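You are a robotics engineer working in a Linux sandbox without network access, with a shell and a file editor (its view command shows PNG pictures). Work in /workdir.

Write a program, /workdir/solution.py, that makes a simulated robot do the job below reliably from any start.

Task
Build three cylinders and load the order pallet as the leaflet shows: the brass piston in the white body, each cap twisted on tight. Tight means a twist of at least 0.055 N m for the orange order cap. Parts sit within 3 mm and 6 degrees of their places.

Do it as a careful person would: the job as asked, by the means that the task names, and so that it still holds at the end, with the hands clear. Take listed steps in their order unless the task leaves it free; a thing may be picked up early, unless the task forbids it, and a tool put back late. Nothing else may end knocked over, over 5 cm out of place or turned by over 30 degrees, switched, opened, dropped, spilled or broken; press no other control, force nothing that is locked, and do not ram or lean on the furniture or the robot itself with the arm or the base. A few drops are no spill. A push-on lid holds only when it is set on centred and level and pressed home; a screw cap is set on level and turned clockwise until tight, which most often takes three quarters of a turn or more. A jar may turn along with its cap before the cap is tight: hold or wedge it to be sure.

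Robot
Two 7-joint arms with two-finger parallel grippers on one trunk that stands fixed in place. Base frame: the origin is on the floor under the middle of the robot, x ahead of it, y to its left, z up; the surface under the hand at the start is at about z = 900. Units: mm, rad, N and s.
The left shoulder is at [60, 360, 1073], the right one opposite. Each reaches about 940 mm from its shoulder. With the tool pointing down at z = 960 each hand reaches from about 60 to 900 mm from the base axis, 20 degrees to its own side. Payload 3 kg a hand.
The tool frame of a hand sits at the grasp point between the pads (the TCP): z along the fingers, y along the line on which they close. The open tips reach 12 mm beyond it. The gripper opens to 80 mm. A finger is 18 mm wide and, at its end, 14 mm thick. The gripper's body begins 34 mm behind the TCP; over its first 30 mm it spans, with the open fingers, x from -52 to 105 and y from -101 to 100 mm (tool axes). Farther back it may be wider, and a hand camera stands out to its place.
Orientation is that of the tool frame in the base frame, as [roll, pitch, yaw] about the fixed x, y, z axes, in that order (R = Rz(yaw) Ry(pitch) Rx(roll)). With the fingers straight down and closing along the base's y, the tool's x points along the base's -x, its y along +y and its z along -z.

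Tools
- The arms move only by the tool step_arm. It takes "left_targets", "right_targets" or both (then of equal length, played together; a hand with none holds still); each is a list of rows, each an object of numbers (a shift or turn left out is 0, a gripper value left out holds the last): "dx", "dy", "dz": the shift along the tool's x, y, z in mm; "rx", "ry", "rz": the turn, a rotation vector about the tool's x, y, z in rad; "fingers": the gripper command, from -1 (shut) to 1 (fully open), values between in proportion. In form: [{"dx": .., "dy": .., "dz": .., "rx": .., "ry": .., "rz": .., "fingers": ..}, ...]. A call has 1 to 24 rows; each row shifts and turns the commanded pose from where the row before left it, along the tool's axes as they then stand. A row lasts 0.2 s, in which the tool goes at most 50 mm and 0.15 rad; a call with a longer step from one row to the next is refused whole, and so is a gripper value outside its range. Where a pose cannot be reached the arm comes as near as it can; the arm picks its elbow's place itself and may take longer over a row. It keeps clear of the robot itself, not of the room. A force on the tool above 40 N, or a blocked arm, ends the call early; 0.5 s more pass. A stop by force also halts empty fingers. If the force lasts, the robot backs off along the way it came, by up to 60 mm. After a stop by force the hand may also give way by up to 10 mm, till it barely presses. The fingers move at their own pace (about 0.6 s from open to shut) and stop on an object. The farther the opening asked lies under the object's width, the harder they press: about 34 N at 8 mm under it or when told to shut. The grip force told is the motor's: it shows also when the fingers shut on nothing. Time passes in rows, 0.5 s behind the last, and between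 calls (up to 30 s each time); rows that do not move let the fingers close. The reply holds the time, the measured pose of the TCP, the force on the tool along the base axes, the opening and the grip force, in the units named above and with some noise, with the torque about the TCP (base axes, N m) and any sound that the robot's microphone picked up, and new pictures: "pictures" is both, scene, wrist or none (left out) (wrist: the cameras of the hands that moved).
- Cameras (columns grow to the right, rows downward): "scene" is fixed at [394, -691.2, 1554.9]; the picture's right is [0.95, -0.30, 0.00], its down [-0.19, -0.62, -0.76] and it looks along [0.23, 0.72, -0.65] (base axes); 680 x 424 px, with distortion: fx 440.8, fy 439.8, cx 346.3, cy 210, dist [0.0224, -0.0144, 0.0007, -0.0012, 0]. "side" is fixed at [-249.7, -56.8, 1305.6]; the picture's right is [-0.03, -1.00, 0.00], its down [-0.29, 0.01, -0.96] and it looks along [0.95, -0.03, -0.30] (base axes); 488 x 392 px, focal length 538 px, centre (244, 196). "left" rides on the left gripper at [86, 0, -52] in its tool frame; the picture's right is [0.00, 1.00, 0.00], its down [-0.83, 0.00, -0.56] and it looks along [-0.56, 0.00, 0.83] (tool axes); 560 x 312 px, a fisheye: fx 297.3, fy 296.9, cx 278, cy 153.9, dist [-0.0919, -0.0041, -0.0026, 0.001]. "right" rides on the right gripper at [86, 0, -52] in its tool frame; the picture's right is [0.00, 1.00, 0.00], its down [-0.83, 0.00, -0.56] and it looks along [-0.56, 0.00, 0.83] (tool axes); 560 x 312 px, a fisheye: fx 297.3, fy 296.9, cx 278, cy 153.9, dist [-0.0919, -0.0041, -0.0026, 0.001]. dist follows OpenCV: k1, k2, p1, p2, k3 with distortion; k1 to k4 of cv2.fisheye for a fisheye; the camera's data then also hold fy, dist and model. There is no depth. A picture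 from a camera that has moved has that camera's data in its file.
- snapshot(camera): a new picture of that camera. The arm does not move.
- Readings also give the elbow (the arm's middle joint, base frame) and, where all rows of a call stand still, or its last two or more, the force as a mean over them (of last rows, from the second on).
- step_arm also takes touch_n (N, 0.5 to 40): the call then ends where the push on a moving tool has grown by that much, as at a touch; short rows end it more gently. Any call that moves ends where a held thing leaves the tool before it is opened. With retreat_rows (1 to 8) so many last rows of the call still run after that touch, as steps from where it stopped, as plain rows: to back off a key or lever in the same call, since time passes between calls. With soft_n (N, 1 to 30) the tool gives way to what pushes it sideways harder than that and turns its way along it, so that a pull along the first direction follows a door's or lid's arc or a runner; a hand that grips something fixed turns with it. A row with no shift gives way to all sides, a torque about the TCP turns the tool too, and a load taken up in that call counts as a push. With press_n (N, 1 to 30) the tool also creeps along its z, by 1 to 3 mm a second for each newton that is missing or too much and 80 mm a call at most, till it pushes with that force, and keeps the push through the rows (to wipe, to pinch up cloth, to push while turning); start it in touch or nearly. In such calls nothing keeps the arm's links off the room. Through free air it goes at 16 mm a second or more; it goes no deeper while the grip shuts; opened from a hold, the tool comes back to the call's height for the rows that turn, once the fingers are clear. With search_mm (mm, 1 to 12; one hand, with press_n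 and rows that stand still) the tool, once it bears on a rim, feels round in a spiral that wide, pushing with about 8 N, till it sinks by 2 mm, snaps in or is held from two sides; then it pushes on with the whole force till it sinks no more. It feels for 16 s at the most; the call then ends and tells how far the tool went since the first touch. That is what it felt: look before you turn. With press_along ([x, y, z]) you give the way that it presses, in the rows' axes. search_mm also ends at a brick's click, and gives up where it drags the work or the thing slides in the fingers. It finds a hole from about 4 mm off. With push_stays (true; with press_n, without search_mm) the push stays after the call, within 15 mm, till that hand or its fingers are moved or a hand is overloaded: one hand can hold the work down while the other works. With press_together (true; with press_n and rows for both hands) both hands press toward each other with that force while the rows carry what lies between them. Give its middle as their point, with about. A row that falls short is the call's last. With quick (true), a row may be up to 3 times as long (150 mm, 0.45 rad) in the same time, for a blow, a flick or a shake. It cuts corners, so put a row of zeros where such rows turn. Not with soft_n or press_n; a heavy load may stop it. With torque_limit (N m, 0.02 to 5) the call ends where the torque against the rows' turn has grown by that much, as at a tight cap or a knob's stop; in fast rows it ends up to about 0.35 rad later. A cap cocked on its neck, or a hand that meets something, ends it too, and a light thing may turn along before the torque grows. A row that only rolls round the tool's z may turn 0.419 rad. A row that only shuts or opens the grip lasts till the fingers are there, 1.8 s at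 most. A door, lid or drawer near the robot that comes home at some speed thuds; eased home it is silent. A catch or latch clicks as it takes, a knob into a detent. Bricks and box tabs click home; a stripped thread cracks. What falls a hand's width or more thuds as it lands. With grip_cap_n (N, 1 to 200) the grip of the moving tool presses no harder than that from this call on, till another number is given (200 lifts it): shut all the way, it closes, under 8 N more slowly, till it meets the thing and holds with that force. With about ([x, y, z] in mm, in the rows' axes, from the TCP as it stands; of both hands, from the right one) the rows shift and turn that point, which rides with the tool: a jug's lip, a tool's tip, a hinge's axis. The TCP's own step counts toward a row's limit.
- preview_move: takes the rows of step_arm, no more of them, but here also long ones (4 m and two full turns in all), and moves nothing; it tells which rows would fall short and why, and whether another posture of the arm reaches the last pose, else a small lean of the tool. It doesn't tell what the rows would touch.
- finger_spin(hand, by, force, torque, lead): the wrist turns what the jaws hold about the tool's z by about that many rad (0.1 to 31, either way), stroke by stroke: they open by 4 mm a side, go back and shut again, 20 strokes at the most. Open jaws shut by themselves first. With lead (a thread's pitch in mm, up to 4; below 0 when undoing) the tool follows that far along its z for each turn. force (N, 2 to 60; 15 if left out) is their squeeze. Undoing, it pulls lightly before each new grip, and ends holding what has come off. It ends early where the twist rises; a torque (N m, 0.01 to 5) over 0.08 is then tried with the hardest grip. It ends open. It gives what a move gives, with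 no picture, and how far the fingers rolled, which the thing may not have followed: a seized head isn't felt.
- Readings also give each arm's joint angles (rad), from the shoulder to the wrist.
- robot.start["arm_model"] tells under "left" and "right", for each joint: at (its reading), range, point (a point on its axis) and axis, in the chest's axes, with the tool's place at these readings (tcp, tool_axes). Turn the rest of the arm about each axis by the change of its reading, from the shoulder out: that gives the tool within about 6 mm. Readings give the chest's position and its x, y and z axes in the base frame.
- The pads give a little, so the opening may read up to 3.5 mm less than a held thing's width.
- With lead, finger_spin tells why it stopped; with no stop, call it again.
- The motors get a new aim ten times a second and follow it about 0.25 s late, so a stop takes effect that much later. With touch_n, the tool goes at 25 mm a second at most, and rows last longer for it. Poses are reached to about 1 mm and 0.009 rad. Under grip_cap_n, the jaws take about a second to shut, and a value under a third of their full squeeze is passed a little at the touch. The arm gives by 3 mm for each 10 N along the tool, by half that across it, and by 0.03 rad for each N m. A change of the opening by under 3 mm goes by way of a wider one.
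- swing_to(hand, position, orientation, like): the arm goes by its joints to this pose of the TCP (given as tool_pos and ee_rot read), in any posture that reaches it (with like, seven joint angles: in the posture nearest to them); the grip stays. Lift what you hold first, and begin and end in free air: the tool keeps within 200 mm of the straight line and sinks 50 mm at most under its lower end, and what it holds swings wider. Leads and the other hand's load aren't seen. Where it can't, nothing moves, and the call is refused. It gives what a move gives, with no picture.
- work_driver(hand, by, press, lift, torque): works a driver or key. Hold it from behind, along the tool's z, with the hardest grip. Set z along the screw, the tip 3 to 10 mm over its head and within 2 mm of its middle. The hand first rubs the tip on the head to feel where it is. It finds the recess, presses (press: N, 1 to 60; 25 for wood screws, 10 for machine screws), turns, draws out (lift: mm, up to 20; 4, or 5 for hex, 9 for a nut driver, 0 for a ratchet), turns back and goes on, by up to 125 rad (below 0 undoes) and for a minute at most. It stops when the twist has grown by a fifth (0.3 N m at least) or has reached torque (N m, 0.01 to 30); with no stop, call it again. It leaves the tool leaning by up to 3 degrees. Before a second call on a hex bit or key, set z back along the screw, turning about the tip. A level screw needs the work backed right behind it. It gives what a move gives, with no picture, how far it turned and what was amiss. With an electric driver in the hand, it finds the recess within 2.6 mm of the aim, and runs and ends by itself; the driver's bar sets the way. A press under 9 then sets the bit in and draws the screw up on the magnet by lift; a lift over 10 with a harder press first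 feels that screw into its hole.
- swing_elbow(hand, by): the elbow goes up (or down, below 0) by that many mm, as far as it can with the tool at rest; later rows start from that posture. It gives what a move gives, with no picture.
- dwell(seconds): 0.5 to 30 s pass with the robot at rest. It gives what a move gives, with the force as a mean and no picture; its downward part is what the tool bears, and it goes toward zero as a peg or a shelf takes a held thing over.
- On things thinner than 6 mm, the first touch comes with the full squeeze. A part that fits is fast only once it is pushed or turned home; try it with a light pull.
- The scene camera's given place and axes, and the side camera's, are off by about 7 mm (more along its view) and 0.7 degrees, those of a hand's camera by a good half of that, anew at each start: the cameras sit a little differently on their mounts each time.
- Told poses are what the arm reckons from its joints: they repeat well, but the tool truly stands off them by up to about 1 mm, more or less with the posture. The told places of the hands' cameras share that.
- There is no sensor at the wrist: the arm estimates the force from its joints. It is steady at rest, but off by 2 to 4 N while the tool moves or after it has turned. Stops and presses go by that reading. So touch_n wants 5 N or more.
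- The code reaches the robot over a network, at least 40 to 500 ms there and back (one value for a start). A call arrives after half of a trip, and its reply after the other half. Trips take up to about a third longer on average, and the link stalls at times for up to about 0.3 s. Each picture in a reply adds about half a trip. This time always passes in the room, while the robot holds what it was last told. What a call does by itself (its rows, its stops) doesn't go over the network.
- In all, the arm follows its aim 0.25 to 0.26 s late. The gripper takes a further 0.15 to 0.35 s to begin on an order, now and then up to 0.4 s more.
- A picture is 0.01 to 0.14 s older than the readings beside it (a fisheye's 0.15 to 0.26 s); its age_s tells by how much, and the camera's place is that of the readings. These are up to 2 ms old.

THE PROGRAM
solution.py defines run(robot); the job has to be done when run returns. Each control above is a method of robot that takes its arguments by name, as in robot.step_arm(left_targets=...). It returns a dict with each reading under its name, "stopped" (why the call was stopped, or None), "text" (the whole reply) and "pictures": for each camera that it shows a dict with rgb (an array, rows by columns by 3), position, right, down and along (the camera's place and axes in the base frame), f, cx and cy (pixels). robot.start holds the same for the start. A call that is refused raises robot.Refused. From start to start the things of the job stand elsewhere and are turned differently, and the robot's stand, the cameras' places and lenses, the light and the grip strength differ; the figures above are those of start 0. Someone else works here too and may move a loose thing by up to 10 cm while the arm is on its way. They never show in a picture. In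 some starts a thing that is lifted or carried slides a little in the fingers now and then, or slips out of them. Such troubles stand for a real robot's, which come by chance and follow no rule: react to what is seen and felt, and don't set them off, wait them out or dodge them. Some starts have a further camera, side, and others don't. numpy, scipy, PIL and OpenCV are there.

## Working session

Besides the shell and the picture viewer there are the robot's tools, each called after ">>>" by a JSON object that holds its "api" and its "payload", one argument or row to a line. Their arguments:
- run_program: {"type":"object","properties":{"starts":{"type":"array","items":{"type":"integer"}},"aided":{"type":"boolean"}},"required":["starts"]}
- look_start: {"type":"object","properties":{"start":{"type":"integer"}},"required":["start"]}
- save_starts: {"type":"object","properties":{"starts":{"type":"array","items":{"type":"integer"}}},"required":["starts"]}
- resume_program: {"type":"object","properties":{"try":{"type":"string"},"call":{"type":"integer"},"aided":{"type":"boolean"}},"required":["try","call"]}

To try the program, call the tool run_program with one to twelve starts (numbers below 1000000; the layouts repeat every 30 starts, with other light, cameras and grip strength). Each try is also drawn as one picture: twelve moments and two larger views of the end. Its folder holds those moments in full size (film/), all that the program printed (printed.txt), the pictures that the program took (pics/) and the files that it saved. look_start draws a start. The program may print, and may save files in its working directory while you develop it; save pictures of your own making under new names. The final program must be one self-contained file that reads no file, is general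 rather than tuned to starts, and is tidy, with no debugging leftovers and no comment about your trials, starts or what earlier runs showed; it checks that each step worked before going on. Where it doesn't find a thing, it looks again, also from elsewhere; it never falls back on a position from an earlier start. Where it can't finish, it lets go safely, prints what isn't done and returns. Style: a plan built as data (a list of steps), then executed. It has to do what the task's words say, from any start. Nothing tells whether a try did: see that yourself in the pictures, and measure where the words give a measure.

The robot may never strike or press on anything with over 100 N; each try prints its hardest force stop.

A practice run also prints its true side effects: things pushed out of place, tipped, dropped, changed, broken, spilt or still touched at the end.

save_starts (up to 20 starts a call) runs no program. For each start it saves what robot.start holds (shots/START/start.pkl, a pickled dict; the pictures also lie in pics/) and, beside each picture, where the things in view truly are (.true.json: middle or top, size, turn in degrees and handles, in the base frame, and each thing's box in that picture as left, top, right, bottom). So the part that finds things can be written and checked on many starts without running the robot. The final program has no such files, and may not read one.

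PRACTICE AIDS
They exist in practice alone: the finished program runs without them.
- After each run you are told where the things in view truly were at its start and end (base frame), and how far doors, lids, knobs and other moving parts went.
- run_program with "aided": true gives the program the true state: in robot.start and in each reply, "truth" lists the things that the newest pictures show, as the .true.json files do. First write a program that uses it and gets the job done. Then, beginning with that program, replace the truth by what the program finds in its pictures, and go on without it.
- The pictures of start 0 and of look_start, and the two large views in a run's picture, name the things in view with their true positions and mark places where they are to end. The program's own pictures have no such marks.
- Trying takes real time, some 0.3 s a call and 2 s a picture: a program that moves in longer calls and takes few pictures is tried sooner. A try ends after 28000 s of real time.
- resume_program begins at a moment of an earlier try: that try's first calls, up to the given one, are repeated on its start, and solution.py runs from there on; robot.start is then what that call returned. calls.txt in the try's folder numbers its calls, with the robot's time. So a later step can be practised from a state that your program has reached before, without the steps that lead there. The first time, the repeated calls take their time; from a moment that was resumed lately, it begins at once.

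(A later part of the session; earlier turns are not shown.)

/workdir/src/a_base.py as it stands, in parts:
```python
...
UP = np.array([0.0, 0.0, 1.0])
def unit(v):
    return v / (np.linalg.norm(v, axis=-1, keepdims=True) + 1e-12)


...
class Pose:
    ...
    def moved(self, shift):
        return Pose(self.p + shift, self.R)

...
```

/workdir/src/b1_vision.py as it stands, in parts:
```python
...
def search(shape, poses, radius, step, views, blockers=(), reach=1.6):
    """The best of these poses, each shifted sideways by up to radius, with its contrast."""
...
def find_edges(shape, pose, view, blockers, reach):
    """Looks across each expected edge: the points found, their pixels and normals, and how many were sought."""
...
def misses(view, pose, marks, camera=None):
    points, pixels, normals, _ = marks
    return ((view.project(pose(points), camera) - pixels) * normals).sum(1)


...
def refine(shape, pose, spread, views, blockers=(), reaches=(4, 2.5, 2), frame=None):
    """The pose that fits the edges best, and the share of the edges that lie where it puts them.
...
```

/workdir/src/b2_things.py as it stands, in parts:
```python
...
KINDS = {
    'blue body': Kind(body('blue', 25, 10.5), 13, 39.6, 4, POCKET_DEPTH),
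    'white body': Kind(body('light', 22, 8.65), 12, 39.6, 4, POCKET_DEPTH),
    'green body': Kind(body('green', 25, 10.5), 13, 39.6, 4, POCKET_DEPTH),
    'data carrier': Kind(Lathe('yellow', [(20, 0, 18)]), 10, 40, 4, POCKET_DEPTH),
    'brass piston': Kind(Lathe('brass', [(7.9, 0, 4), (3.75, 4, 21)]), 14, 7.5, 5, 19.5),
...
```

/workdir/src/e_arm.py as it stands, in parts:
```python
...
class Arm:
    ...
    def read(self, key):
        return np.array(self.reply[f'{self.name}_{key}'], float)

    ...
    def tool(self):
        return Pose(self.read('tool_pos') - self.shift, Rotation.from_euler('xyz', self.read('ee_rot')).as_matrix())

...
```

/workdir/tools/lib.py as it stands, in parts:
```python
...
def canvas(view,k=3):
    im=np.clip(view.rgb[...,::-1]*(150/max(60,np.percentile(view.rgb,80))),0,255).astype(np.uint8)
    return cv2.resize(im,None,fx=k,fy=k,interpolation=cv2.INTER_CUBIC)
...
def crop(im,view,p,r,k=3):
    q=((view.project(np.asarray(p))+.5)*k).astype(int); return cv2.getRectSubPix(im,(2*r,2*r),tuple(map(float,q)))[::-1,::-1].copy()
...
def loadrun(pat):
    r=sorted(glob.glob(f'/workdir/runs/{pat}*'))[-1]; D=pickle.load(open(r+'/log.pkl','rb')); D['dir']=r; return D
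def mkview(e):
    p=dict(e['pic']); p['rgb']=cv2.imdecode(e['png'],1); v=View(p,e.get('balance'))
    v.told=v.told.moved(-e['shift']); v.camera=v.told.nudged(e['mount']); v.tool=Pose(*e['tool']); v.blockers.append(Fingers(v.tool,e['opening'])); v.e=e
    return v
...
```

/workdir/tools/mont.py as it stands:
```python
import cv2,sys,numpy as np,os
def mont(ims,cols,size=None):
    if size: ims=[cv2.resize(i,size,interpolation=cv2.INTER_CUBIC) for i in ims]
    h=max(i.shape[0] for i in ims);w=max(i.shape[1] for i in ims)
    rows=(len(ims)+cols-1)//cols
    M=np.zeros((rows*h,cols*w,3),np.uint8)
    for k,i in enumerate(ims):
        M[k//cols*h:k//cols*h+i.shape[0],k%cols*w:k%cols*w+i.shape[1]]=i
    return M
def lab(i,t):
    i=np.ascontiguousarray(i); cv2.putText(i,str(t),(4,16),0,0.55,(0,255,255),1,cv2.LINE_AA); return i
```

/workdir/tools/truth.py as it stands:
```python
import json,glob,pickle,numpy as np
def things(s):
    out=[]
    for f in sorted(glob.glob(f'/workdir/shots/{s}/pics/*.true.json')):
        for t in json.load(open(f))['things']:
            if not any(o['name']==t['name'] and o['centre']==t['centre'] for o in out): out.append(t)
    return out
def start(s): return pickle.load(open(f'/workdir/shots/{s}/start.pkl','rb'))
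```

```bash
cd /workdir; cat tools/lib.py; ls exp runs /tmp/*.py; cat /tmp/p1.py
```

```text
import sys,glob,os,time,pickle,json; sys.path.insert(0,'/workdir/tools')
from truth import things,start
from mont import mont,lab
exec(''.join(open(f).read() for f in sorted(glob.glob('/workdir/src/[a-y]*.py'))))
np.set_printoptions(precision=2,suppress=True,linewidth=170)
def loadpic(f):
    f=f[:-4] if f.endswith('.png') else f
    d=json.load(open(f+'.json')); d['rgb']=cv2.imread(f+'.png')[...,::-1].copy(); return d
def canvas(view,k=3):
    im=np.clip(view.rgb[...,::-1]*(150/max(60,np.percentile(view.rgb,80))),0,255).astype(np.uint8)
    return cv2.resize(im,None,fx=k,fy=k,interpolation=cv2.INTER_CUBIC)
def draw(im,view,shape,pose,k=3,col=(255,0,255),blockers=()):
    for tone,P,T in visible_edges(shape,pose,view,blockers)[0]:
        for q in view.project(pose(P)): cv2.circle(im,tuple(int(round(v)) for v in (q+.5)*k-.5),1,col,-1)
def crop(im,view,p,r,k=3):
    q=((view.project(np.asarray(p))+.5)*k).astype(int); return cv2.getRectSubPix(im,(2*r,2*r),tuple(map(float,q)))[::-1,::-1].copy()
def truepallet(s):
    s%=30
    p=[t for t in things(s) if t['name']=='order pallet']
    p=p[0] if p else {'centre':{13:(653,-136),15:(583,-136)}[s],'yaw':135}
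    return flat(*p['centre'][:2],940.7,math.radians(p['yaw']+180))
def loadrun(pat):
    r=sorted(glob.glob(f'/workdir/runs/{pat}*'))[-1]; D=pickle.load(open(r+'/log.pkl','rb')); D['dir']=r; return D
def mkview(e):
    p=dict(e['pic']); p['rgb']=cv2.imdecode(e['png'],1); v=View(p,e.get('balance'))
    v.told=v.told.moved(-e['shift']); v.camera=v.told.nudged(e['mount']); v.tool=Pose(*e['tool']); v.blockers.append(Fingers(v.tool,e['opening'])); v.e=e
    return v
def calls(D,a,b,h=None):
    for i,(n,k,r) in enumerate(D['log'][a-1:b],a):
        hh=h or ('left' if 'left_targets' in k else 'right')
        if hh+'_tool_pos' not in r: print(i,n); continue
        print(i,n[:5],hh[0],len(k.get(hh+'_targets',[])),{x:y for x,y in k.items() if 'targets' not in x and y!='none'},'t%.1f'%r['clock'],r[hh+'_tool_pos'],r[hh+'_contact_force'],r[hh+'_ft_torque'][2],r[hh+'_gripper_width'],r[hh+'_grip_force'],(r['stopped'] or '')[:18])
NAMES={'blue':'blue body','white':'white body','green':'green body','data':'data carrier','brass':'brass piston','red':'red piston','black':'spring','orange':'cap'}
def tl(x): return (x['things'] if isinstance(x,dict) else x) or []
def mkcell(D):
    c=Cell.__new__(Cell); c.site=Pose(*D['site']); c.table=c.site.p[2]; c.pallet=Thing(PALLET,c.site.raised(PALLET_HEIGHT)); c.easel=Thing(EASEL,c.site@flat(130,35,0)); c.trays=[];c.fixtures=[];c.loose=[];c.loaded=[]; return c
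class FakeRobot:
    def __init__(s,n): s.start=start(n%30)
def simcell(s):
    """A Hands with the true layout of start s."""
    c=Hands(FakeRobot(s)); c.workers=c.arms; P=truepallet(s).at_height(941); c.set_pallet(P); c.site=P.at_height(900)
    T=things(s%30); g=lambda n:([t for t in T if t['name']==n]+[None])[0]
    def frame(n,u,v):
        t=g(n); 
        if not t: return c.site@flat(u,v,0)
        h=math.radians(t['yaw']+90); h=P.heading+wrap(2*(h-P.heading))/2
        return flat(*t['centre'][:2],900,h)
    c.easel=Thing(EASEL,frame('order leaflet',236,40)@flat(-96.5,0,0))
    c.trays=[Thing(PARTS_TRAY,frame('order parts tray',10,-206)),Thing(BODY_TRAY,frame('order body tray',10,168))]
    c.fixtures=c.trays+[Thing(KEY_SET,frame('hex key set',117,54))]
    for t in T:
        if t['size'][0]<45:
            n=NAMES[t['name'].split()[0]]; sh=KINDS[n].shape
            pose=flat(*t['centre'][:2],t['foot_top_z'][0])
            if t['tilt']>45: pose=resting(sh,pose.p,spokes(12)[1])
            c.loose.append(Thing(sh,pose,n))
    if gap(c.arms[1].reach.shoulder,P.p)>800: c.workers=c.arms[:1]
    return c
/tmp/an.py
/tmp/ba.py
/tmp/cmd.py
/tmp/col.py
/tmp/feas.py
/tmp/ov.py
/tmp/p1.py
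/tmp/shape.py
/tmp/t1.py
/tmp/t2.py
/tmp/t3.py
/tmp/t4.py

exp:
base.py
base2.py
d1.py
e1.py
e2.py
e3.py
e4.py
e5.py
e6.py
e7.py
e8.py
full.py
tw.py

runs:
003_start16
004_start0
005_start0
006_start0
007_start0
008_start0
009_start0
010_start0
011_start0
012_start0
013_start3
014_start0
014_start3
015_start0
015_start3
016_start0
017_start0
exec(open('/workdir/tools/lib.py').read())
for s in map(int,sys.argv[1:]):
    c=simcell(s); c.active=c.workers[0]; out=[]; t0=time.time()
    for st in PLAN:
        if st.action=='tighten':
            a,tool,k=c.best_stroke(c.stacks[st.pocket][-1]); 
            if k<3.4 or abs(tool.R[2,0])>.01: out.append(f'tw {st.pocket} {a.name[0]} {k:.1f} p{-tool.R[2,0]:.1f}')
            continue
        parts=[p for p in c.loose if p.name==st.part]; kind=KINDS[st.part]
        if parts:
            g=min((c.direct_grasp(p,st.pocket) for p in parts),key=lambda g:g.cost)
            if g.cost>6:
                r=min((c.relay_grasp(p) for p in parts),key=lambda g:g.cost)
                out.append(f'{st.part} {[c.site.local(p.pose.p)[:2].round() for p in parts]} direct {g.cost:.1f} RELAY {r.cost:.1f}'+(f' {r.arm.name[0]} p{-(r.part.pose@r.grip).R[2,0]:.1f}' if r.arm else ' NONE'))
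                if r.cost+2<g.cost: g=r
            elif g.cost>2: out.append(f'{st.part} {g.cost:.1f} p{-g.grip.R[2,0]:.1f}')
            c.loose.remove(g.part or parts[0]); c.active=g.arm or c.active
        else: out.append(st.part+' unseen')
        c.stacks[st.pocket].append(Thing(kind.shape,Pose(c.mouth(st.pocket)-UP*kind.sink),st.part))
    print(s,'%.0fs'%(time.time()-t0),out,flush=True)
```

View /workdir/start0/pics/000_scene.png

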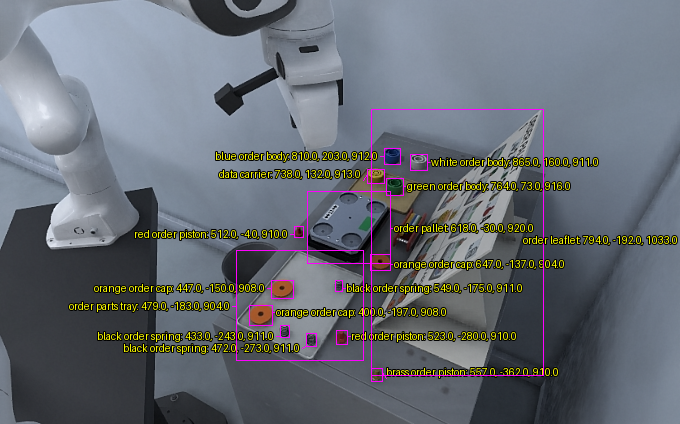

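```bash
cd /workdir; ls runs/015_start0 runs/015_start0/film; cat /tmp/shape.py; cat /tmp/ov.py; grep -v '^$' runs/015_start3/printed.txt | grep -v 'changed by as much' | cut -c1-220 | head -70
```

```text
runs/015_start0:
calls.txt
film
film.png
log.pkl
pics
printed.txt
solution.py

runs/015_start0/film:
00_0s.png
01_25s.png
02_66s.png
03_101s.png
04_142s.png
05_179s.png
06_249s.png
07_309s.png
08_438s.png
09_554s.png
10_719s.png
11_795s.png
exec(open('/workdir/tools/lib.py').read())
import re
# residuals by edge group, in the views taken before a pick
def items(run):
    D=loadrun(run); name=None
    for l in open(D['dir']+'/printed.txt'):
        m=re.search(r'pick> \w+ (.*) at \[',l)
        if m: name=m[1]
        m=re.search(r'measure: v(\d+) True \[(.*?)\] lean (\d+)',l)
        if m: yield name,mkview(D['views'][int(m[1])]),np.array(m[2].split(),float)
R={}
for run in sys.argv[1:]:
  for name,v,p in items(run):
    sh=KINDS[name].shape
    pose,share=refine(sh,Pose(p),[3,3,0,0,0,0],[v],(),(4,3,2))
    mk=find_edges(sh,pose,v,(),2.5); e=misses(v,pose,mk); d=np.linalg.norm(v.camera.p-p)/297
    P=mk[0]; eye=unit(pose.local(v.camera.p)*[1,1,0]); r=np.hypot(P[:,0],P[:,1]); c=P@eye/r
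    for q,rr,cc,ee in zip(P,r,c,e):
        side='near' if cc>.6 else 'far' if cc<-.6 else 'side'
        z=round(q[2],1); z=z if any(abs(z-x)<.06 for s in sh.stack for x in s[1:]) else 'wall'
        R.setdefault((name,round(rr,1),z,side),[]).append(-ee*d)
for k in sorted(R,key=str):
    if len(R[k])>8: print(k,len(R[k]),'%.2f +- %.2f'%(np.median(R[k]),1.48*np.median(np.abs(R[k]-np.median(R[k])))))
exec(open('/workdir/tools/lib.py').read())
def hover(D,i,pallet,pocket,body,name,held):
    v=mkview(D['views'][i]); sh=KINDS[name].shape
    frame=v.tool.nudged([0,0,FINGER_TIP-3,0,0,0])
    hp,s1=refine(sh,v.tool@held,[1.5,.7,.6,.005,.02,0],[v],(),(6,3,2),frame)
    H=Thing(sh,hp); B=Thing(KINDS[body].shape,pallet@flat(*POCKETS[pocket],-POCKET_DEPTH))
    P,s2=refine(PALLET,pallet,[2,2,1,0,0,.02],[v],[H,B],(6,3,2))
    bp,s3=refine(B.shape,P@flat(*POCKETS[pocket],-POCKET_DEPTH),[.6,.6,0,0,0,0],[v],[Thing(PALLET,P),H])
    k=6; im=canvas(v,k); draw(im,v,sh,hp,k,(0,255,255)); draw(im,v,B.shape,bp,k,(255,0,255),[H,Thing(PALLET,P)]); draw(im,v,PALLET,P,k,(0,255,0),[H,B])
    print(i,v.tool.local(hp.p),P.local(bp.p)[:2]-POCKETS[pocket],s1,s2,s3)
    return lab(crop(im,v,bp([0,0,28]),400,k),i)
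if __name__=='__main__':
    D=loadrun('015_start0'); g=lambda n:standing_grip(n,0,0).inverse()
    ims=[hover(D,51,flat(618.5,-29.6,942,math.radians(-45)),'blue','blue body','red piston',g('red piston')),
     hover(D,56,flat(615.2,-27,942,math.radians(-46.5)),'white','white body','brass piston',g('brass piston')),
     hover(D,76,flat(615.7,-23.7,942,math.radians(-47.1)),'green','green body','spring',g('spring')),
     hover(D,85,flat(615.2,-23.1,942,math.radians(-47.1)),'blue','blue body','cap',g('cap'))]
    cv2.imwrite('/tmp/a.png',mont(ims,2))
#13   feel_down: short 9.3 err [ 0.19 -0.24] F [ 0.1 -0.1 -0.3]
#14   set_up: [('left', array([ 2.85,  3.08, -3.45]), array([ 0.23,  0.7 , -0.34]), array([0., 0., 0.])), array([408.92, 367.77, 941.3 ])]
#20   survey: [('spring', 0.98, 29, -151), ('spring', 0.97, -93, -282), ('red piston', 0.96, -93, -235), ('spring', 0.96, 110, -133), ('cap', 0.96, -35, -272), ('cap', 0.96, -38, -154), ('red piston', 0.96, 123, -280), (
#20 t50 pick> left blue body at [ 50.81 135.19   3.9 ] cost 0.1 h39 p-0.00 open 54
#21   measure: v17 True [458.56 502.64 904.35] lean 0 sh0.74  T blue [458, 501] y-10 t0 z[904, 929]
#22   measure: v18 True [458.65 502.66 904.05] lean 0 sh0.76  T blue [458, 501] y-10 t0 z[904, 929]
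#24   feel_down: short 0.0 err [0.25 0.04] F [ 1.8  1.  -0.3]
#25   pick: w39.1 held [ 0.17  0.06 25.15] ax [0.11 0.15] sh0.00
#26   measure_held: v19 held [ 0.2   1.41 25.37] ax [ 0.92 -0.09] sh0.80 w39.1
#26   measure_mouth: v19 pallet [408.66 367.26 941.72] 0.08 sh0.99 h-5 p0.00
#27   measure_held: v20 held [ 0.25  1.59 25.23] ax [ 1.17 -0.37] sh0.82 w39.1
#27   measure_mouth: v20 pallet [408.35 367.52 941.87] 0.15 sh0.99 h-4 p-0.02
#29   feel_down: short 0.0 err [0.47 0.31] F [-0.1  0.1  0.7]
#31   place: v21 T blue [374, 309] y-55 t0 z[934, 959]
#31 t74 pick> left white body at [ 71.3  292.91   0.  ] cost 0.0 h0 p-0.00 open 54
#32   measure: v22 True [479.34 660.3  901.12] lean 0 sh0.93  T white [478, 659] y168 t0 z[900, 922]
#33   measure: v23 True [479.31 660.42 900.66] lean 0 sh0.91  T white [478, 659] y168 t0 z[900, 922]
#35   feel_down: short 0.0 err [-0.11 -0.22] F [ 0.5 -1.6  0.4]
#36   pick: w38.9 held [-0.06  0.23 24.54] ax [-0.11 -0.03] sh0.00
#37   measure_held: v24 held [-0.06  1.6  24.43] ax [ 0.28 -0.08] sh0.67 w38.9
#37   measure_mouth: v24 pallet [408.66 367.31 941.09] 0.15 sh1.00 h0 p0.00
#38   measure_held: v25 held [-0.    1.49 24.29] ax [ 0.24 -0.1 ] sh0.66 w38.9
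#38   measure_mouth: v25 pallet [409.01 367.23 941.85] 0.17 sh1.00 h0 p-0.00
#41   feel_down: short 8.0 err [1.12 0.07] F [0.1 0.1 0.1]
   #42 stopped: stopped in row 1 (left hand): it sank and bears again, or is held from two sides; the commanded pose is now th
#42   SEARCH ['the left tool went since the first touch: [1.6, -0.4, -6.8]', 'stopped in row 1 (left hand): it sank and bears again, or is held from two sides; the commanded pose is now the measured one']
#44   place: v26 T white [444, 308] y169 t0 z[934, 957]
#44 t100 pick> left green body at [-29.69 135.31   3.9 ] cost 0.1 h49 p-0.00 open 54
#45   measure: v27 True [378.93 502.48 904.15] lean 0 sh0.87  T green [378, 501] y-90 t0 z[904, 929]
#46   measure: v28 True [378.94 502.64 903.92] lean 0 sh0.84  T green [378, 501] y-90 t0 z[904, 929]
#48   feel_down: short 0.0 err [-0.14 -0.14] F [ 2.3  0.  -1.1]
#49   pick: w39.1 held [-0.27  0.02 24.48] ax [ 0.17 -0.09] sh0.00
#50   measure_held: v29 held [ 0.02  1.32 25.11] ax [ 1.11 -0.06] sh0.83 w39.1
#50   measure_mouth: v29 pallet [411.4  366.29 941.31] 0.93 sh0.97 h4 p-0.01
#51   measure_held: v30 held [ 0.03  1.17 24.8 ] ax [ 1.33 -0.09] sh0.85 w39.1
#51   measure_mouth: v30 pallet [411.37 366.12 940.54] 0.87 sh1.00 h4 p-0.02
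#54   feel_down: short 0.0 err [0.   0.01] F [-1.3 -0.2  4.9]
#56   place: v31 T green [442, 423] y-135 t0 z[934, 959]
#56 t118 pick> left red piston at [ 123.18 -280.41    0.  ] cost 0.0 h0 p-0.00 open 22
#57   measure: v32 True [531.59  86.65 900.08] lean 0 sh0.82  T red [530, 86] y173 t0 z[900, 921]
#58   measure: v33 True [532.41  86.96 899.57] lean 0 sh0.79  T red [530, 86] y173 t0 z[900, 921]
#60   feel_down: short 0.0 err [-0.51 -0.06] F [1.6 1.1 0. ]
#61   pick: w6.4 held [-0.59  0.1  26.53] ax [ 0.17 -0.09] sh0.00
#62   measure_held: v34 held [-0.32  1.24 26.69] ax [ 0.24 -0.14] sh0.79 w6.4
#62   measure_mouth: v34 pallet [410.64 366.66 940.91] 0.81 sh0.94 body [-0.9   0.29] sh0.93 h0 p-0.00
#63   measure_held: v35 held [-0.53  1.44 26.66] ax [ 0.2  -0.08] sh0.80 w6.4
#63   measure_mouth: v35 pallet [411.15 366.34 941.8 ] 1.00 sh1.00 body [-1.44  0.48] sh0.86 h0 p-0.00
#66   feel_down: short 11.3 err [1.02 0.53] F [ 0.7 -0.3  2. ]
   #67 stopped: stopped in row 1 (left hand): it sank and bears again, or is held from two sides; the commanded pose is now th
#67   SEARCH ['the left tool went since the first touch: [2.0, 1.4, -12.0]', 'stopped in row 1 (left hand): it sank and bears again, or is held from two sides; the commanded pose is now the measured one']
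#69   place: v36 T red [374, 308] y176 t0 z[937, 958] | blue [374, 308] y-53 t0 z[934, 959]
#69 t144 pick> left brass piston at [-90.4  24.5   0. ] cost 1.5 h-10 p-0.20 open 22
#70   measure: v37 True [318.52 392.31 900.14] lean 0 sh0.92  T brass [317, 391] y69 t0 z[900, 921]
#71   measure: v38 True [318.7  392.21 899.77] lean 0 sh0.88  T brass [317, 391] y69 t0 z[900, 921]
#73   feel_down: short 0.0 err [ 0.17 -0.2 ] F [ 0.1 -0.7  1.2]
#74   pick: w6.4 held [-2.59  0.16 25.43] ax [11.5   0.02] sh0.00
#75   measure_held: v39 held [-3.71  1.12 25.57] ax [12.19  0.01] sh0.60 w6.4
#75   measure_mouth: v39 pallet [408.8  365.71 941.14] -0.77 sh0.91 body [-0.43  0.45] sh0.92 h4 p-0.20
#76   measure_held: v40 held [-3.91  1.74 25.77] ax [12.4   0.08] sh0.74 w6.4
#76   measure_mouth: v40 pallet [408.66 366.12 941.37] -0.76 sh1.00 body [-0.64  0.38] sh0.90 h5 p-0.21
#79   feel_down: short 9.7 err [0.83 0.08] F [0.8 0.1 1. ]
   #80 stopped: stopped in row 1 (left hand): it sank and bears again, or is held from two sides; the commanded pose is now th
#80   SEARCH ['the left tool went since the first touch: [1.8, 1.5, -10.0]', 'stopped in row 1 (left hand): it sank and bears again, or is held from two sides; the commanded pose is now the measured one']
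#82   place: v41 T white [435, 306] y170 t0 z[934, 957] | brass [434, 306] y74 t0 z[937, 958]
#82 t168 pick> left red piston at [ -93.01 -235.3     0.  ] cost 0.1 h0 p-0.00 open 22
#83   measure: v42 True [316.57 133.07 900.01] lean 0 sh0.87  T red [315, 131] y-81 t0 z[900, 921]
#84   measure: v43 True [316.28 132.85 899.26] lean 0 sh0.76  T red [315, 131] y-81 t0 z[900, 921]
#86   feel_down: short 0.0 err [-0.18 -0.55] F [ 0.3 -1.7 -0.3]
#87   pick: w6.4 held [-0.18  0.51 26.34] ax [0.   0.09] sh0.00
#88   measure_held: v44 held [-0.63  1.52 26.38] ax [0.06 0.13] sh0.62 w6.4
```

```bash
cd /workdir; python3 /tmp/shape.py 015_start0 015_start3 | grep -v "'wall'" | head -70
```

```text
('blue body', np.float64(10.5), np.float64(25.0), 'far') 24 0.18 +- 0.10
('blue body', np.float64(10.5), np.float64(25.0), 'near') 24 -0.23 +- 0.18
('blue body', np.float64(10.5), np.float64(25.0), 'side') 40 -0.19 +- 0.15
('blue body', np.float64(12.2), np.float64(25.0), 'far') 32 0.01 +- 0.15
('blue body', np.float64(12.2), np.float64(25.0), 'near') 24 0.60 +- 0.22
('blue body', np.float64(12.2), np.float64(25.0), 'side') 40 0.20 +- 0.15
('blue body', np.float64(17.0), np.float64(25.0), 'far') 36 -0.02 +- 0.29
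('blue body', np.float64(17.0), np.float64(25.0), 'near') 30 -0.07 +- 0.12
('blue body', np.float64(17.0), np.float64(25.0), 'side') 36 -0.11 +- 0.13
('blue body', np.float64(19.8), np.float64(0.0), 'near') 45 -0.43 +- 0.10
('blue body', np.float64(19.8), np.float64(0.0), 'side') 12 -0.20 +- 0.13
('blue body', np.float64(19.8), np.float64(25.0), 'far') 53 0.10 +- 0.09
('blue body', np.float64(19.8), np.float64(25.0), 'side') 55 0.01 +- 0.06
('brass piston', np.float64(3.8), np.float64(21.0), 'far') 18 -0.34 +- 0.10
('brass piston', np.float64(3.8), np.float64(21.0), 'side') 12 -0.29 +- 0.28
('brass piston', np.float64(7.9), np.float64(0.0), 'near') 24 -0.67 +- 0.28
('brass piston', np.float64(7.9), np.float64(0.0), 'side') 24 -0.31 +- 0.27
('brass piston', np.float64(7.9), np.float64(4.0), 'side') 24 -0.11 +- 0.17
('cap', np.float64(20.0), np.float64(4.2), 'near') 251 -0.28 +- 0.30
('cap', np.float64(20.0), np.float64(4.2), 'side') 101 -0.21 +- 0.18
('cap', np.float64(20.0), np.float64(8.3), 'far') 274 -0.27 +- 0.22
('cap', np.float64(20.0), np.float64(8.3), 'side') 258 -0.13 +- 0.14
('data carrier', np.float64(20.0), np.float64(0.0), 'near') 57 -0.30 +- 0.11
('data carrier', np.float64(20.0), np.float64(0.0), 'side') 24 -0.01 +- 0.13
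('data carrier', np.float64(20.0), np.float64(18.0), 'far') 57 -0.31 +- 0.24
('data carrier', np.float64(20.0), np.float64(18.0), 'side') 53 -0.27 +- 0.20
('green body', np.float64(10.5), np.float64(25.0), 'far') 26 0.13 +- 0.10
('green body', np.float64(10.5), np.float64(25.0), 'near') 26 -0.25 +- 0.12
('green body', np.float64(10.5), np.float64(25.0), 'side') 36 -0.23 +- 0.13
('green body', np.float64(12.2), np.float64(25.0), 'far') 31 0.07 +- 0.11
('green body', np.float64(12.2), np.float64(25.0), 'near') 26 0.58 +- 0.20
('green body', np.float64(12.2), np.float64(25.0), 'side') 39 0.19 +- 0.19
('green body', np.float64(17.0), np.float64(25.0), 'far') 36 0.05 +- 0.23
('green body', np.float64(17.0), np.float64(25.0), 'near') 24 -0.05 +- 0.12
('green body', np.float64(17.0), np.float64(25.0), 'side') 40 -0.09 +- 0.16
('green body', np.float64(19.8), np.float64(0.0), 'near') 52 -0.38 +- 0.19
('green body', np.float64(19.8), np.float64(0.0), 'side') 13 -0.13 +- 0.08
('green body', np.float64(19.8), np.float64(25.0), 'far') 54 0.05 +- 0.10
('green body', np.float64(19.8), np.float64(25.0), 'side') 54 -0.02 +- 0.09
('red piston', np.float64(3.8), np.float64(21.0), 'far') 36 -0.49 +- 0.12
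('red piston', np.float64(3.8), np.float64(21.0), 'side') 28 -0.35 +- 0.12
('red piston', np.float64(9.8), np.float64(0.0), 'near') 68 -0.33 +- 0.27
('red piston', np.float64(9.8), np.float64(0.0), 'side') 38 -0.32 +- 0.24
('red piston', np.float64(9.8), np.float64(4.0), 'far') 31 -0.11 +- 0.09
('red piston', np.float64(9.8), np.float64(4.0), 'side') 56 -0.09 +- 0.12
('spring', np.float64(7.2), np.float64(0.0), 'near') 62 -0.09 +- 0.11
('spring', np.float64(7.2), np.float64(0.0), 'side') 42 -0.07 +- 0.09
('spring', np.float64(7.2), np.float64(14.0), 'far') 86 -0.19 +- 0.27
('spring', np.float64(7.2), np.float64(14.0), 'side') 62 -0.05 +- 0.16
('spring', np.float64(7.3), np.float64(0.0), 'near') 24 -0.09 +- 0.15
('spring', np.float64(7.3), np.float64(0.0), 'side') 15 -0.06 +- 0.05
('white body', np.float64(12.2), np.float64(22.0), 'far') 26 -0.02 +- 0.09
('white body', np.float64(12.2), np.float64(22.0), 'near') 29 0.35 +- 0.21
('white body', np.float64(12.2), np.float64(22.0), 'side') 41 0.08 +- 0.17
('white body', np.float64(17.0), np.float64(22.0), 'far') 32 -0.04 +- 0.20
('white body', np.float64(17.0), np.float64(22.0), 'near') 30 0.01 +- 0.08
('white body', np.float64(17.0), np.float64(22.0), 'side') 36 -0.07 +- 0.12
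('white body', np.float64(19.8), np.float64(0.0), 'near') 52 -0.16 +- 0.14
('white body', np.float64(19.8), np.float64(0.0), 'side') 24 0.03 +- 0.11
('white body', np.float64(19.8), np.float64(22.0), 'far') 96 0.08 +- 0.08
('white body', np.float64(19.8), np.float64(22.0), 'near') 41 0.11 +- 0.14
('white body', np.float64(19.8), np.float64(22.0), 'side') 113 0.10 +- 0.15
('white body', np.float64(8.6), np.float64(22.0), 'far') 20 -0.04 +- 0.11
('white body', np.float64(8.6), np.float64(22.0), 'near') 20 -0.16 +- 0.13
('white body', np.float64(8.6), np.float64(22.0), 'side') 32 -0.20 +- 0.07
```

```bash
cd /workdir; cat > /tmp/post.py <<'E'
exec(open('/workdir/tools/lib.py').read())
import re
ims=[]
for run in sys.argv[1:]:
    D=loadrun(run)
    for l in open(D['dir']+'/printed.txt'):
        m=re.search(r'place: v(\d+)',l)
        if m:
            v=mkview(D['views'][int(m[1])]); im=canvas(v,3)
            ims.append(lab(crop(im,v,v.tool.p-UP*62,130,3),m[1]))
cv2.imwrite('/tmp/a.png',mont(ims[3:12]+ims[16:25],6))
E
python3 /tmp/post.py 015_start0 015_start3
```

```text
(no output)
```

View /tmp/a.png

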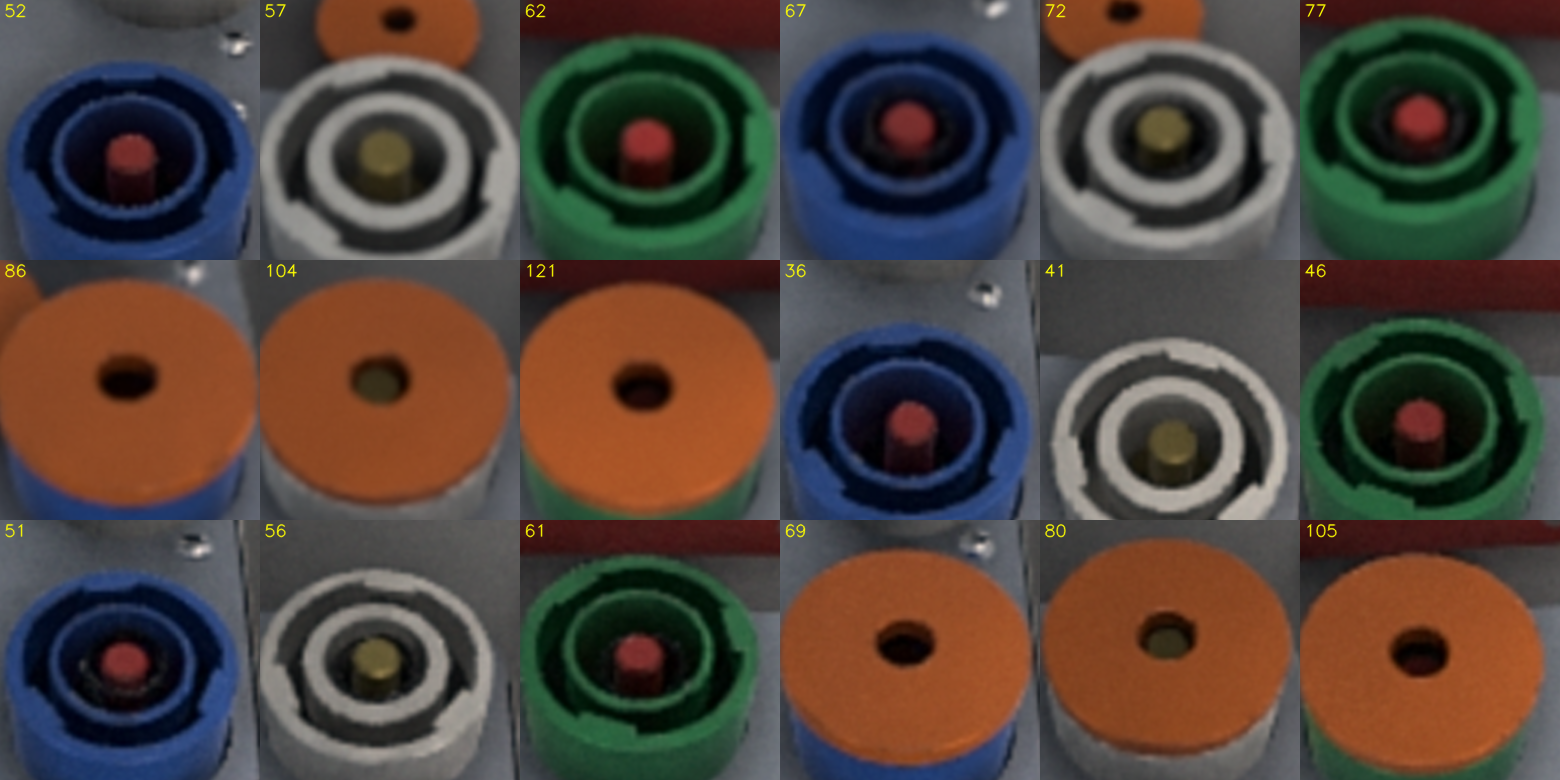

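```bash
cd /workdir; cat > /tmp/fitshape.py <<'E'
exec(open('/workdir/tools/lib.py').read())
import re
def items(run):
    D=loadrun(run); name=None
    for l in open(D['dir']+'/printed.txt'):
        m=re.search(r'pick> \w+ (.*) at \[',l)
        if m: name=m[1]
        m=re.search(r'measure: v(\d+) True \[(.*?)\] lean (\d+)',l)
        if m and int(m[3])==0: yield name,mkview(D['views'][int(m[1])]),np.array(m[2].split(),float)
data={}
for run in ('014_start0','014_start3','015_start0','015_start3'):
  try:
    for name,v,p in items(run):
        sh=KINDS[name].shape
        pose,share=refine(sh,Pose(p),[3,3,0,0,0,0],[v],(),(4,3,2))
        data.setdefault(name,[]).append((v,pose,find_edges(sh,pose,v,(),2.5)))
  except Exception as e: print(run,e)
for name,L in data.items():
    sh=KINDS[name].shape; body='body' in name
    radii=sorted({round(float(r),1) for v,p,m in L for r in np.hypot(m[0][:,0],m[0][:,1])})
    def res(x):
        out=[]
        for i,(v,pose,m) in enumerate(L):
            P=m[0].copy(); r=np.hypot(P[:,0],P[:,1]); z=P[:,2].copy()
            for k,rr in enumerate(radii): s=np.abs(r-rr)<.06; P[s,:2]*=(rr+x[2+k])/rr
            for R_,b,t in sh.stack:
                s=np.abs(r-R_)<.06
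                P[s&(np.abs(z-b)<.01),2]+=x[0]; P[s&(np.abs(z-t)<.01),2]-=x[0]
            if body: P[r<13,2]-=x[1]
            out.append(misses(v,pose.moved([*x[8+2*i:10+2*i],0]),(P,*m[1:])))
        return np.concatenate(out+[x*.01])
    r=least_squares(res,np.zeros(8+2*len(L)),loss='cauchy',f_scale=.5); x=r.x
    print(name,len(L),'bevel %.2f tube drop %.2f'%(x[0],x[1]),np.array(radii)+x[2:2+len(radii)],'mad %.2f'%np.median(np.abs(r.fun)),'shift toward cam',np.mean([x[8+2*i:10+2*i]@unit((v.camera.p-p.p)[:2]) for i,(v,p,m) in enumerate(L)]).round(2))
E
python3 /tmp/fitshape.py
```

```text
blue body 4 bevel 0.15 tube drop 0.61 [10.65 12.25 12.36 17.13 19.79] mad 0.18 shift toward cam -0.26
white body 4 bevel 0.22 tube drop 0.42 [ 8.65  8.82 12.15 12.31 17.09 19.91] mad 0.17 shift toward cam -0.15
green body 4 bevel 0.07 tube drop 0.51 [10.69 12.27 12.36 17.1  19.73] mad 0.19 shift toward cam -0.18
red piston 8 bevel 0.48 tube drop 0.00 [3.6  3.77 9.76] mad 0.23 shift toward cam -0.08
brass piston 4 bevel 0.75 tube drop -0.00 [3.58 3.7  7.87] mad 0.21 shift toward cam -0.31
spring 12 bevel 0.22 tube drop -0.00 [7.07 7.41] mad 0.17 shift toward cam 0.03
cap 16 bevel 0.15 tube drop 0.00 [19.9] mad 0.23 shift toward cam 0.02
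data carrier 4 bevel 0.67 tube drop -0.00 [20.08] mad 0.25 shift toward cam -0.05
```

```bash
cd /workdir; cat exp/tw.py; grep -v '^$' runs/017_start0/printed.txt | cut -c1-260 | head -60; grep -h -i 'stopped' runs/01[45]*/printed.txt | sed 's/#[0-9]*//; s/row [0-9]*/row N/' | cut -c1-150 | sort | uniq -c
```

```text
def run(robot):
    robot=Logged(robot); arm=Arm(robot,'right')
    def tw(n,step,**k):
        h0=arm.tool.heading
        s=arm.rows([{'rz':step}]*n,**k)
        print(k,'step',step,'turned %.2f'%wrap(h0-arm.tool.heading),'z %.1f'%arm.tool.p[2],'xy',arm.tool.p[:2],'F',arm.read('contact_force'),'Tz',arm.read('ft_torque')[2],(s or '')[:110])
        T=robot.last['truth']; T=T['things'] if isinstance(T,dict) else T
        print('      ',[(t['name'].split()[0],t['yaw']) for t in T if t['size'][0]<45 and gap(t['centre'],arm.tool.p)<9 and t['name'].split()[0] in('white','orange')])
    def regrip(back):
        arm.rows([{'fingers':0.3}])
        if back: arm.rows([{'rz':-0.3}]*round(back/0.3+1)+[{'rz':0.15}]*2)
        else: arm.rows([{'rz':0.05}])
        arm.rows([{'fingers':-1}])
    tw(2,0.05,press_n=5)
    tw(20,0.05,press_n=20,torque_limit=0.07)
    tw(10,0.05,press_n=20,torque_limit=0.07)
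    for press,lims in ((20,(0.07,0.1,0.13,0.16)),(10,(0.05,0.07,0.1)),(25,(0.1,0.14,0.18))):
        for lim in lims:
            regrip(0.3)
            tw(8,0.05,press_n=press,torque_limit=lim)
    print('free air')
    arm.rows([{'fingers':0.3}]); arm.rows([{'dz':-30}])
    for lim in (0.02,0.04,0.07):
        arm.rows([{'rz':-0.3}]*3); tw(10,0.05,torque_limit=lim); arm.rows([{'rz':0.05}]*2); tw(10,0.05,torque_limit=lim)
    dump(robot)
{'press_n': 5} step 0.05 turned 0.10 z 971.3 xy [597.  -84.4] F [ 0.2 -2.2  5.4] Tz -0.06 
       [('white', -86.0), ('orange', -22.0)]
   #2 stopped: stopped in row 13 (right hand): the torque grew by the amount asked; the commanded pose is now the measured on
{'press_n': 20, 'torque_limit': 0.07} step 0.05 turned 0.58 z 971.1 xy [597.7 -85.2] F [-1.7 -0.5  3.3] Tz -0.01 stopped in row 13 (right hand): the torque grew by the amount asked; the commanded pose is now the measured on
       [('white', -88.0), ('orange', -56.0)]
   #3 stopped: stopped in row 3 (right hand): the torque grew by the amount asked; the commanded pose is now the measured one
{'press_n': 20, 'torque_limit': 0.07} step 0.05 turned 0.04 z 971.1 xy [597.4 -85.1] F [-0.5 -1.7  3.1] Tz -0.03 stopped in row 3 (right hand): the torque grew by the amount asked; the commanded pose is now the measured one
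       [('white', -90.0), ('orange', -58.0)]
   #7 stopped: stopped in row 4 (right hand): the torque grew by the amount asked; the commanded pose is now the measured one
{'press_n': 20, 'torque_limit': 0.07} step 0.05 turned 0.14 z 970.0 xy [598.2 -85.1] F [-0.1 -2.5  3.6] Tz -0.18 stopped in row 4 (right hand): the torque grew by the amount asked; the commanded pose is now the measured one
       [('white', -98.0), ('orange', -65.0)]
   #11 stopped: stopped in row 3 (right hand): the torque grew by the amount asked; the commanded pose is now the measured one
{'press_n': 20, 'torque_limit': 0.1} step 0.05 turned 0.07 z 968.3 xy [598.9 -84.9] F [0.3 0.5 1. ] Tz -0.07 stopped in row 3 (right hand): the torque grew by the amount asked; the commanded pose is now the measured one
       [('white', -101.0), ('orange', -68.0)]
   #15 stopped: stopped in row 6 (right hand): the torque grew by the amount asked; the commanded pose is now the measured one
{'press_n': 20, 'torque_limit': 0.13} step 0.05 turned 0.23 z 968.2 xy [600.5 -85.3] F [1.6 0.7 1.6] Tz -0.06 stopped in row 6 (right hand): the torque grew by the amount asked; the commanded pose is now the measured one
       [('white', -115.0), ('orange', -83.0)]
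   #19 stopped: stopped in row 4 (right hand): the torque grew by the amount asked; the commanded pose is now the measured one
{'press_n': 20, 'torque_limit': 0.16} step 0.05 turned 0.11 z 966.8 xy [601.1 -84.1] F [ 2.1 -0.3  1.5] Tz 0.0 stopped in row 4 (right hand): the torque grew by the amount asked; the commanded pose is now the measured one
       [('white', -121.0), ('orange', -89.0)]
   #23 stopped: stopped in row 4 (right hand): the torque grew by the amount asked; the commanded pose is now the measured one
{'press_n': 10, 'torque_limit': 0.05} step 0.05 turned 0.09 z 966.5 xy [601.3 -83.6] F [1.5 0.9 1.9] Tz 0.0 stopped in row 4 (right hand): the torque grew by the amount asked; the commanded pose is now the measured one
       [('white', -126.0), ('orange', -93.0)]
   #27 stopped: stopped in row 4 (right hand): the torque grew by the amount asked; the commanded pose is now the measured one
{'press_n': 10, 'torque_limit': 0.07} step 0.05 turned 0.14 z 966.0 xy [601.7 -83.3] F [1.1 1.  3.9] Tz -0.08 stopped in row 4 (right hand): the torque grew by the amount asked; the commanded pose is now the measured one
       [('white', -133.0), ('orange', -101.0)]
{'press_n': 10, 'torque_limit': 0.1} step 0.05 turned 0.40 z 964.9 xy [602.7 -83.7] F [ 1.3 -2.  10. ] Tz -0.1 
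       [('white', -155.0), ('orange', -122.0)]
   #35 stopped: stopped in row 5 (right hand): the torque grew by the amount asked; the commanded pose is now the measured one
{'press_n': 25, 'torque_limit': 0.1} step 0.05 turned 0.13 z 959.3 xy [602.9 -83.1] F [ 1.4 -2.2  2.3] Tz -0.07 stopped in row 5 (right hand): the torque grew by the amount asked; the commanded pose is now the measured one
       [('white', -160.0), ('orange', -128.0)]
   #39 stopped: stopped in row 7 (right hand): the torque grew by the amount asked; the commanded pose is now the measured one
{'press_n': 25, 'torque_limit': 0.14} step 0.05 turned 0.23 z 958.0 xy [603.7 -82.7] F [-2.  -2.   5.8] Tz -0.03 stopped in row 7 (right hand): the torque grew by the amount asked; the commanded pose is now the measured one
       [('white', -172.0), ('orange', -140.0)]
{'press_n': 25, 'torque_limit': 0.18} step 0.05 turned 0.39 z 957.0 xy [605.3 -83.2] F [-1.8 -4.4 25.2] Tz 0.0 
       [('white', 163.0), ('orange', -164.0)]
free air
   #47 stopped: stopped in row 7 (right hand): the torque grew by the amount asked; the commanded pose is now the measured one
{'torque_limit': 0.02} step 0.05 turned 0.28 z 974.6 xy [603.8 -82.6] F [-1.7  0.3 -1. ] Tz -0.12 stopped in row 7 (right hand): the torque grew by the amount asked; the commanded pose is now the measured one
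       [('white', 165.0), ('orange', -162.0)]
   #49 stopped: stopped in row 4 (right hand): the torque grew by the amount asked; the commanded pose is now the measured one
{'torque_limit': 0.02} step 0.05 turned 0.09 z 974.7 xy [603.8 -83.4] F [ 1.5 -1.4  0.2] Tz 0.02 stopped in row 4 (right hand): the torque grew by the amount asked; the commanded pose is now the measured one
       [('white', 165.0), ('orange', -162.0)]
   #51 stopped: stopped in row 4 (right hand): the torque grew by the amount asked; the commanded pose is now the measured one
{'torque_limit': 0.04} step 0.05 turned 0.11 z 974.0 xy [602.  -84.4] F [-2.  -1.2  0.8] Tz 0.02 stopped in row 4 (right hand): the torque grew by the amount asked; the commanded pose is now the measured one
       [('white', 165.0), ('orange', -162.0)]
   #53 stopped: stopped in row 2 (right hand): the torque grew by the amount asked; the commanded pose is now the measured one
{'torque_limit': 0.04} step 0.05 turned 0.02 z 973.1 xy [602.3 -84.8] F [ 1.1 -2.2 -0.5] Tz 0.12 stopped in row 2 (right hand): the torque grew by the amount asked; the commanded pose is now the measured one
       [('white', 165.0), ('orange', -162.0)]
   #55 stopped: stopped in row 9 (right hand): the torque grew by the amount asked; the commanded pose is now the measured one
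{'torque_limit': 0.07} step 0.05 turned 0.37 z 973.5 xy [602.2 -84.6] F [-2.  -0.3  0.9] Tz -0.02 stopped in row 9 (right hand): the torque grew by the amount asked; the commanded pose is now the measured one
       [('white', 165.0), ('orange', -162.0)]
{'torque_limit': 0.07} step 0.05 turned 0.50 z 972.8 xy [602.2 -84.5] F [-1.2 -0.6  1.1] Tz -0.06 
       [('white', 165.0), ('orange', -162.0)]
      6     stopped: stopped in row N (left hand): it sank and bears again, or is held from two sides; the commanded pose is now th
      3     stopped: stopped in row N (left hand): the force on the tool changed by as much as was asked; the commanded pose now l
     52     stopped: stopped in row N (left hand): the force on the tool changed by as much as was asked; the commanded pose now li
      1     stopped: stopped in row N (left hand): the force on the tool passed its limit at 40 N (the readings are from after the 
      2     stopped: stopped in row N (right hand): it sank and bears again, or is held from two sides; the commanded pose is now t
     36     stopped: stopped in row N (right hand): the force on the tool changed by as much as was asked; the commanded pose now l
      2     stopped: stopped in row N (right hand): the force on the tool passed its limit at 40 N (the readings are from after the
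      1     stopped: stopped in row N (right hand): the held thing left the tool; the commanded pose is now the measured one
      1    SEARCH ['the left tool went since the first touch: [-0.7, 0.8, -10.7]', 'stopped in row N (left hand): it sank and bears again, or is held from two
      1    SEARCH ['the left tool went since the first touch: [1.0, 0.5, -6.1]', 'stops so far: 1, the hardest at 40 N', 'stopped in row N (left hand): it san
      1    SEARCH ['the left tool went since the first touch: [1.5, 0.7, -11.6]', 'stopped in row N (left hand): it sank and bears again, or is held from two 
      1    SEARCH ['the left tool went since the first touch: [1.6, -0.4, -6.8]', 'stopped in row N (left hand): it sank and bears again, or is held from two 
      1    SEARCH ['the left tool went since the first touch: [1.8, 1.5, -10.0]', 'stopped in row N (left hand): it sank and bears again, or is held from two 
      1    SEARCH ['the left tool went since the first touch: [2.0, 1.4, -12.0]', 'stopped in row N (left hand): it sank and bears again, or is held from two 
      1    SEARCH ['the right tool went since the first touch: [-0.5, -1.1, -6.1]', 'stopped in row N (right hand): it sank and bears again, or is held from t
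      1    SEARCH ['the right tool went since the first touch: [1.3, 0.2, -12.8]', 'stopped in row N (right hand): it sank and bears again, or is held from tw
      1    place raised stopped in row N (right hand): the held thing left the tool; the commanded pose 
      1    tighten raised stopped in row N (left hand): the force on the tool passed its limit at 40 N (th
      1    tighten raised stopped in row N (right hand): the force on the tool passed its limit at 40 N (t
      1    twist raised stopped in row N (left hand): the force on the tool passed its limit at 40 N (th
      1    twist raised stopped in row N (right hand): the force on the tool passed its limit at 40 N (t
      1 setback, load the cap (blue pocket): stopped in row N (right hand): the held thing left the tool; the commanded pose is now the measured one
      1 setback, tighten the cap (white pocket): stopped in row N (left hand): the force on the tool passed its limit at 40 N (the readings are from after the
      1 setback, tighten the cap (white pocket): stopped in row N (right hand): the force on the tool passed its limit at 40 N (the readings are from after th
```

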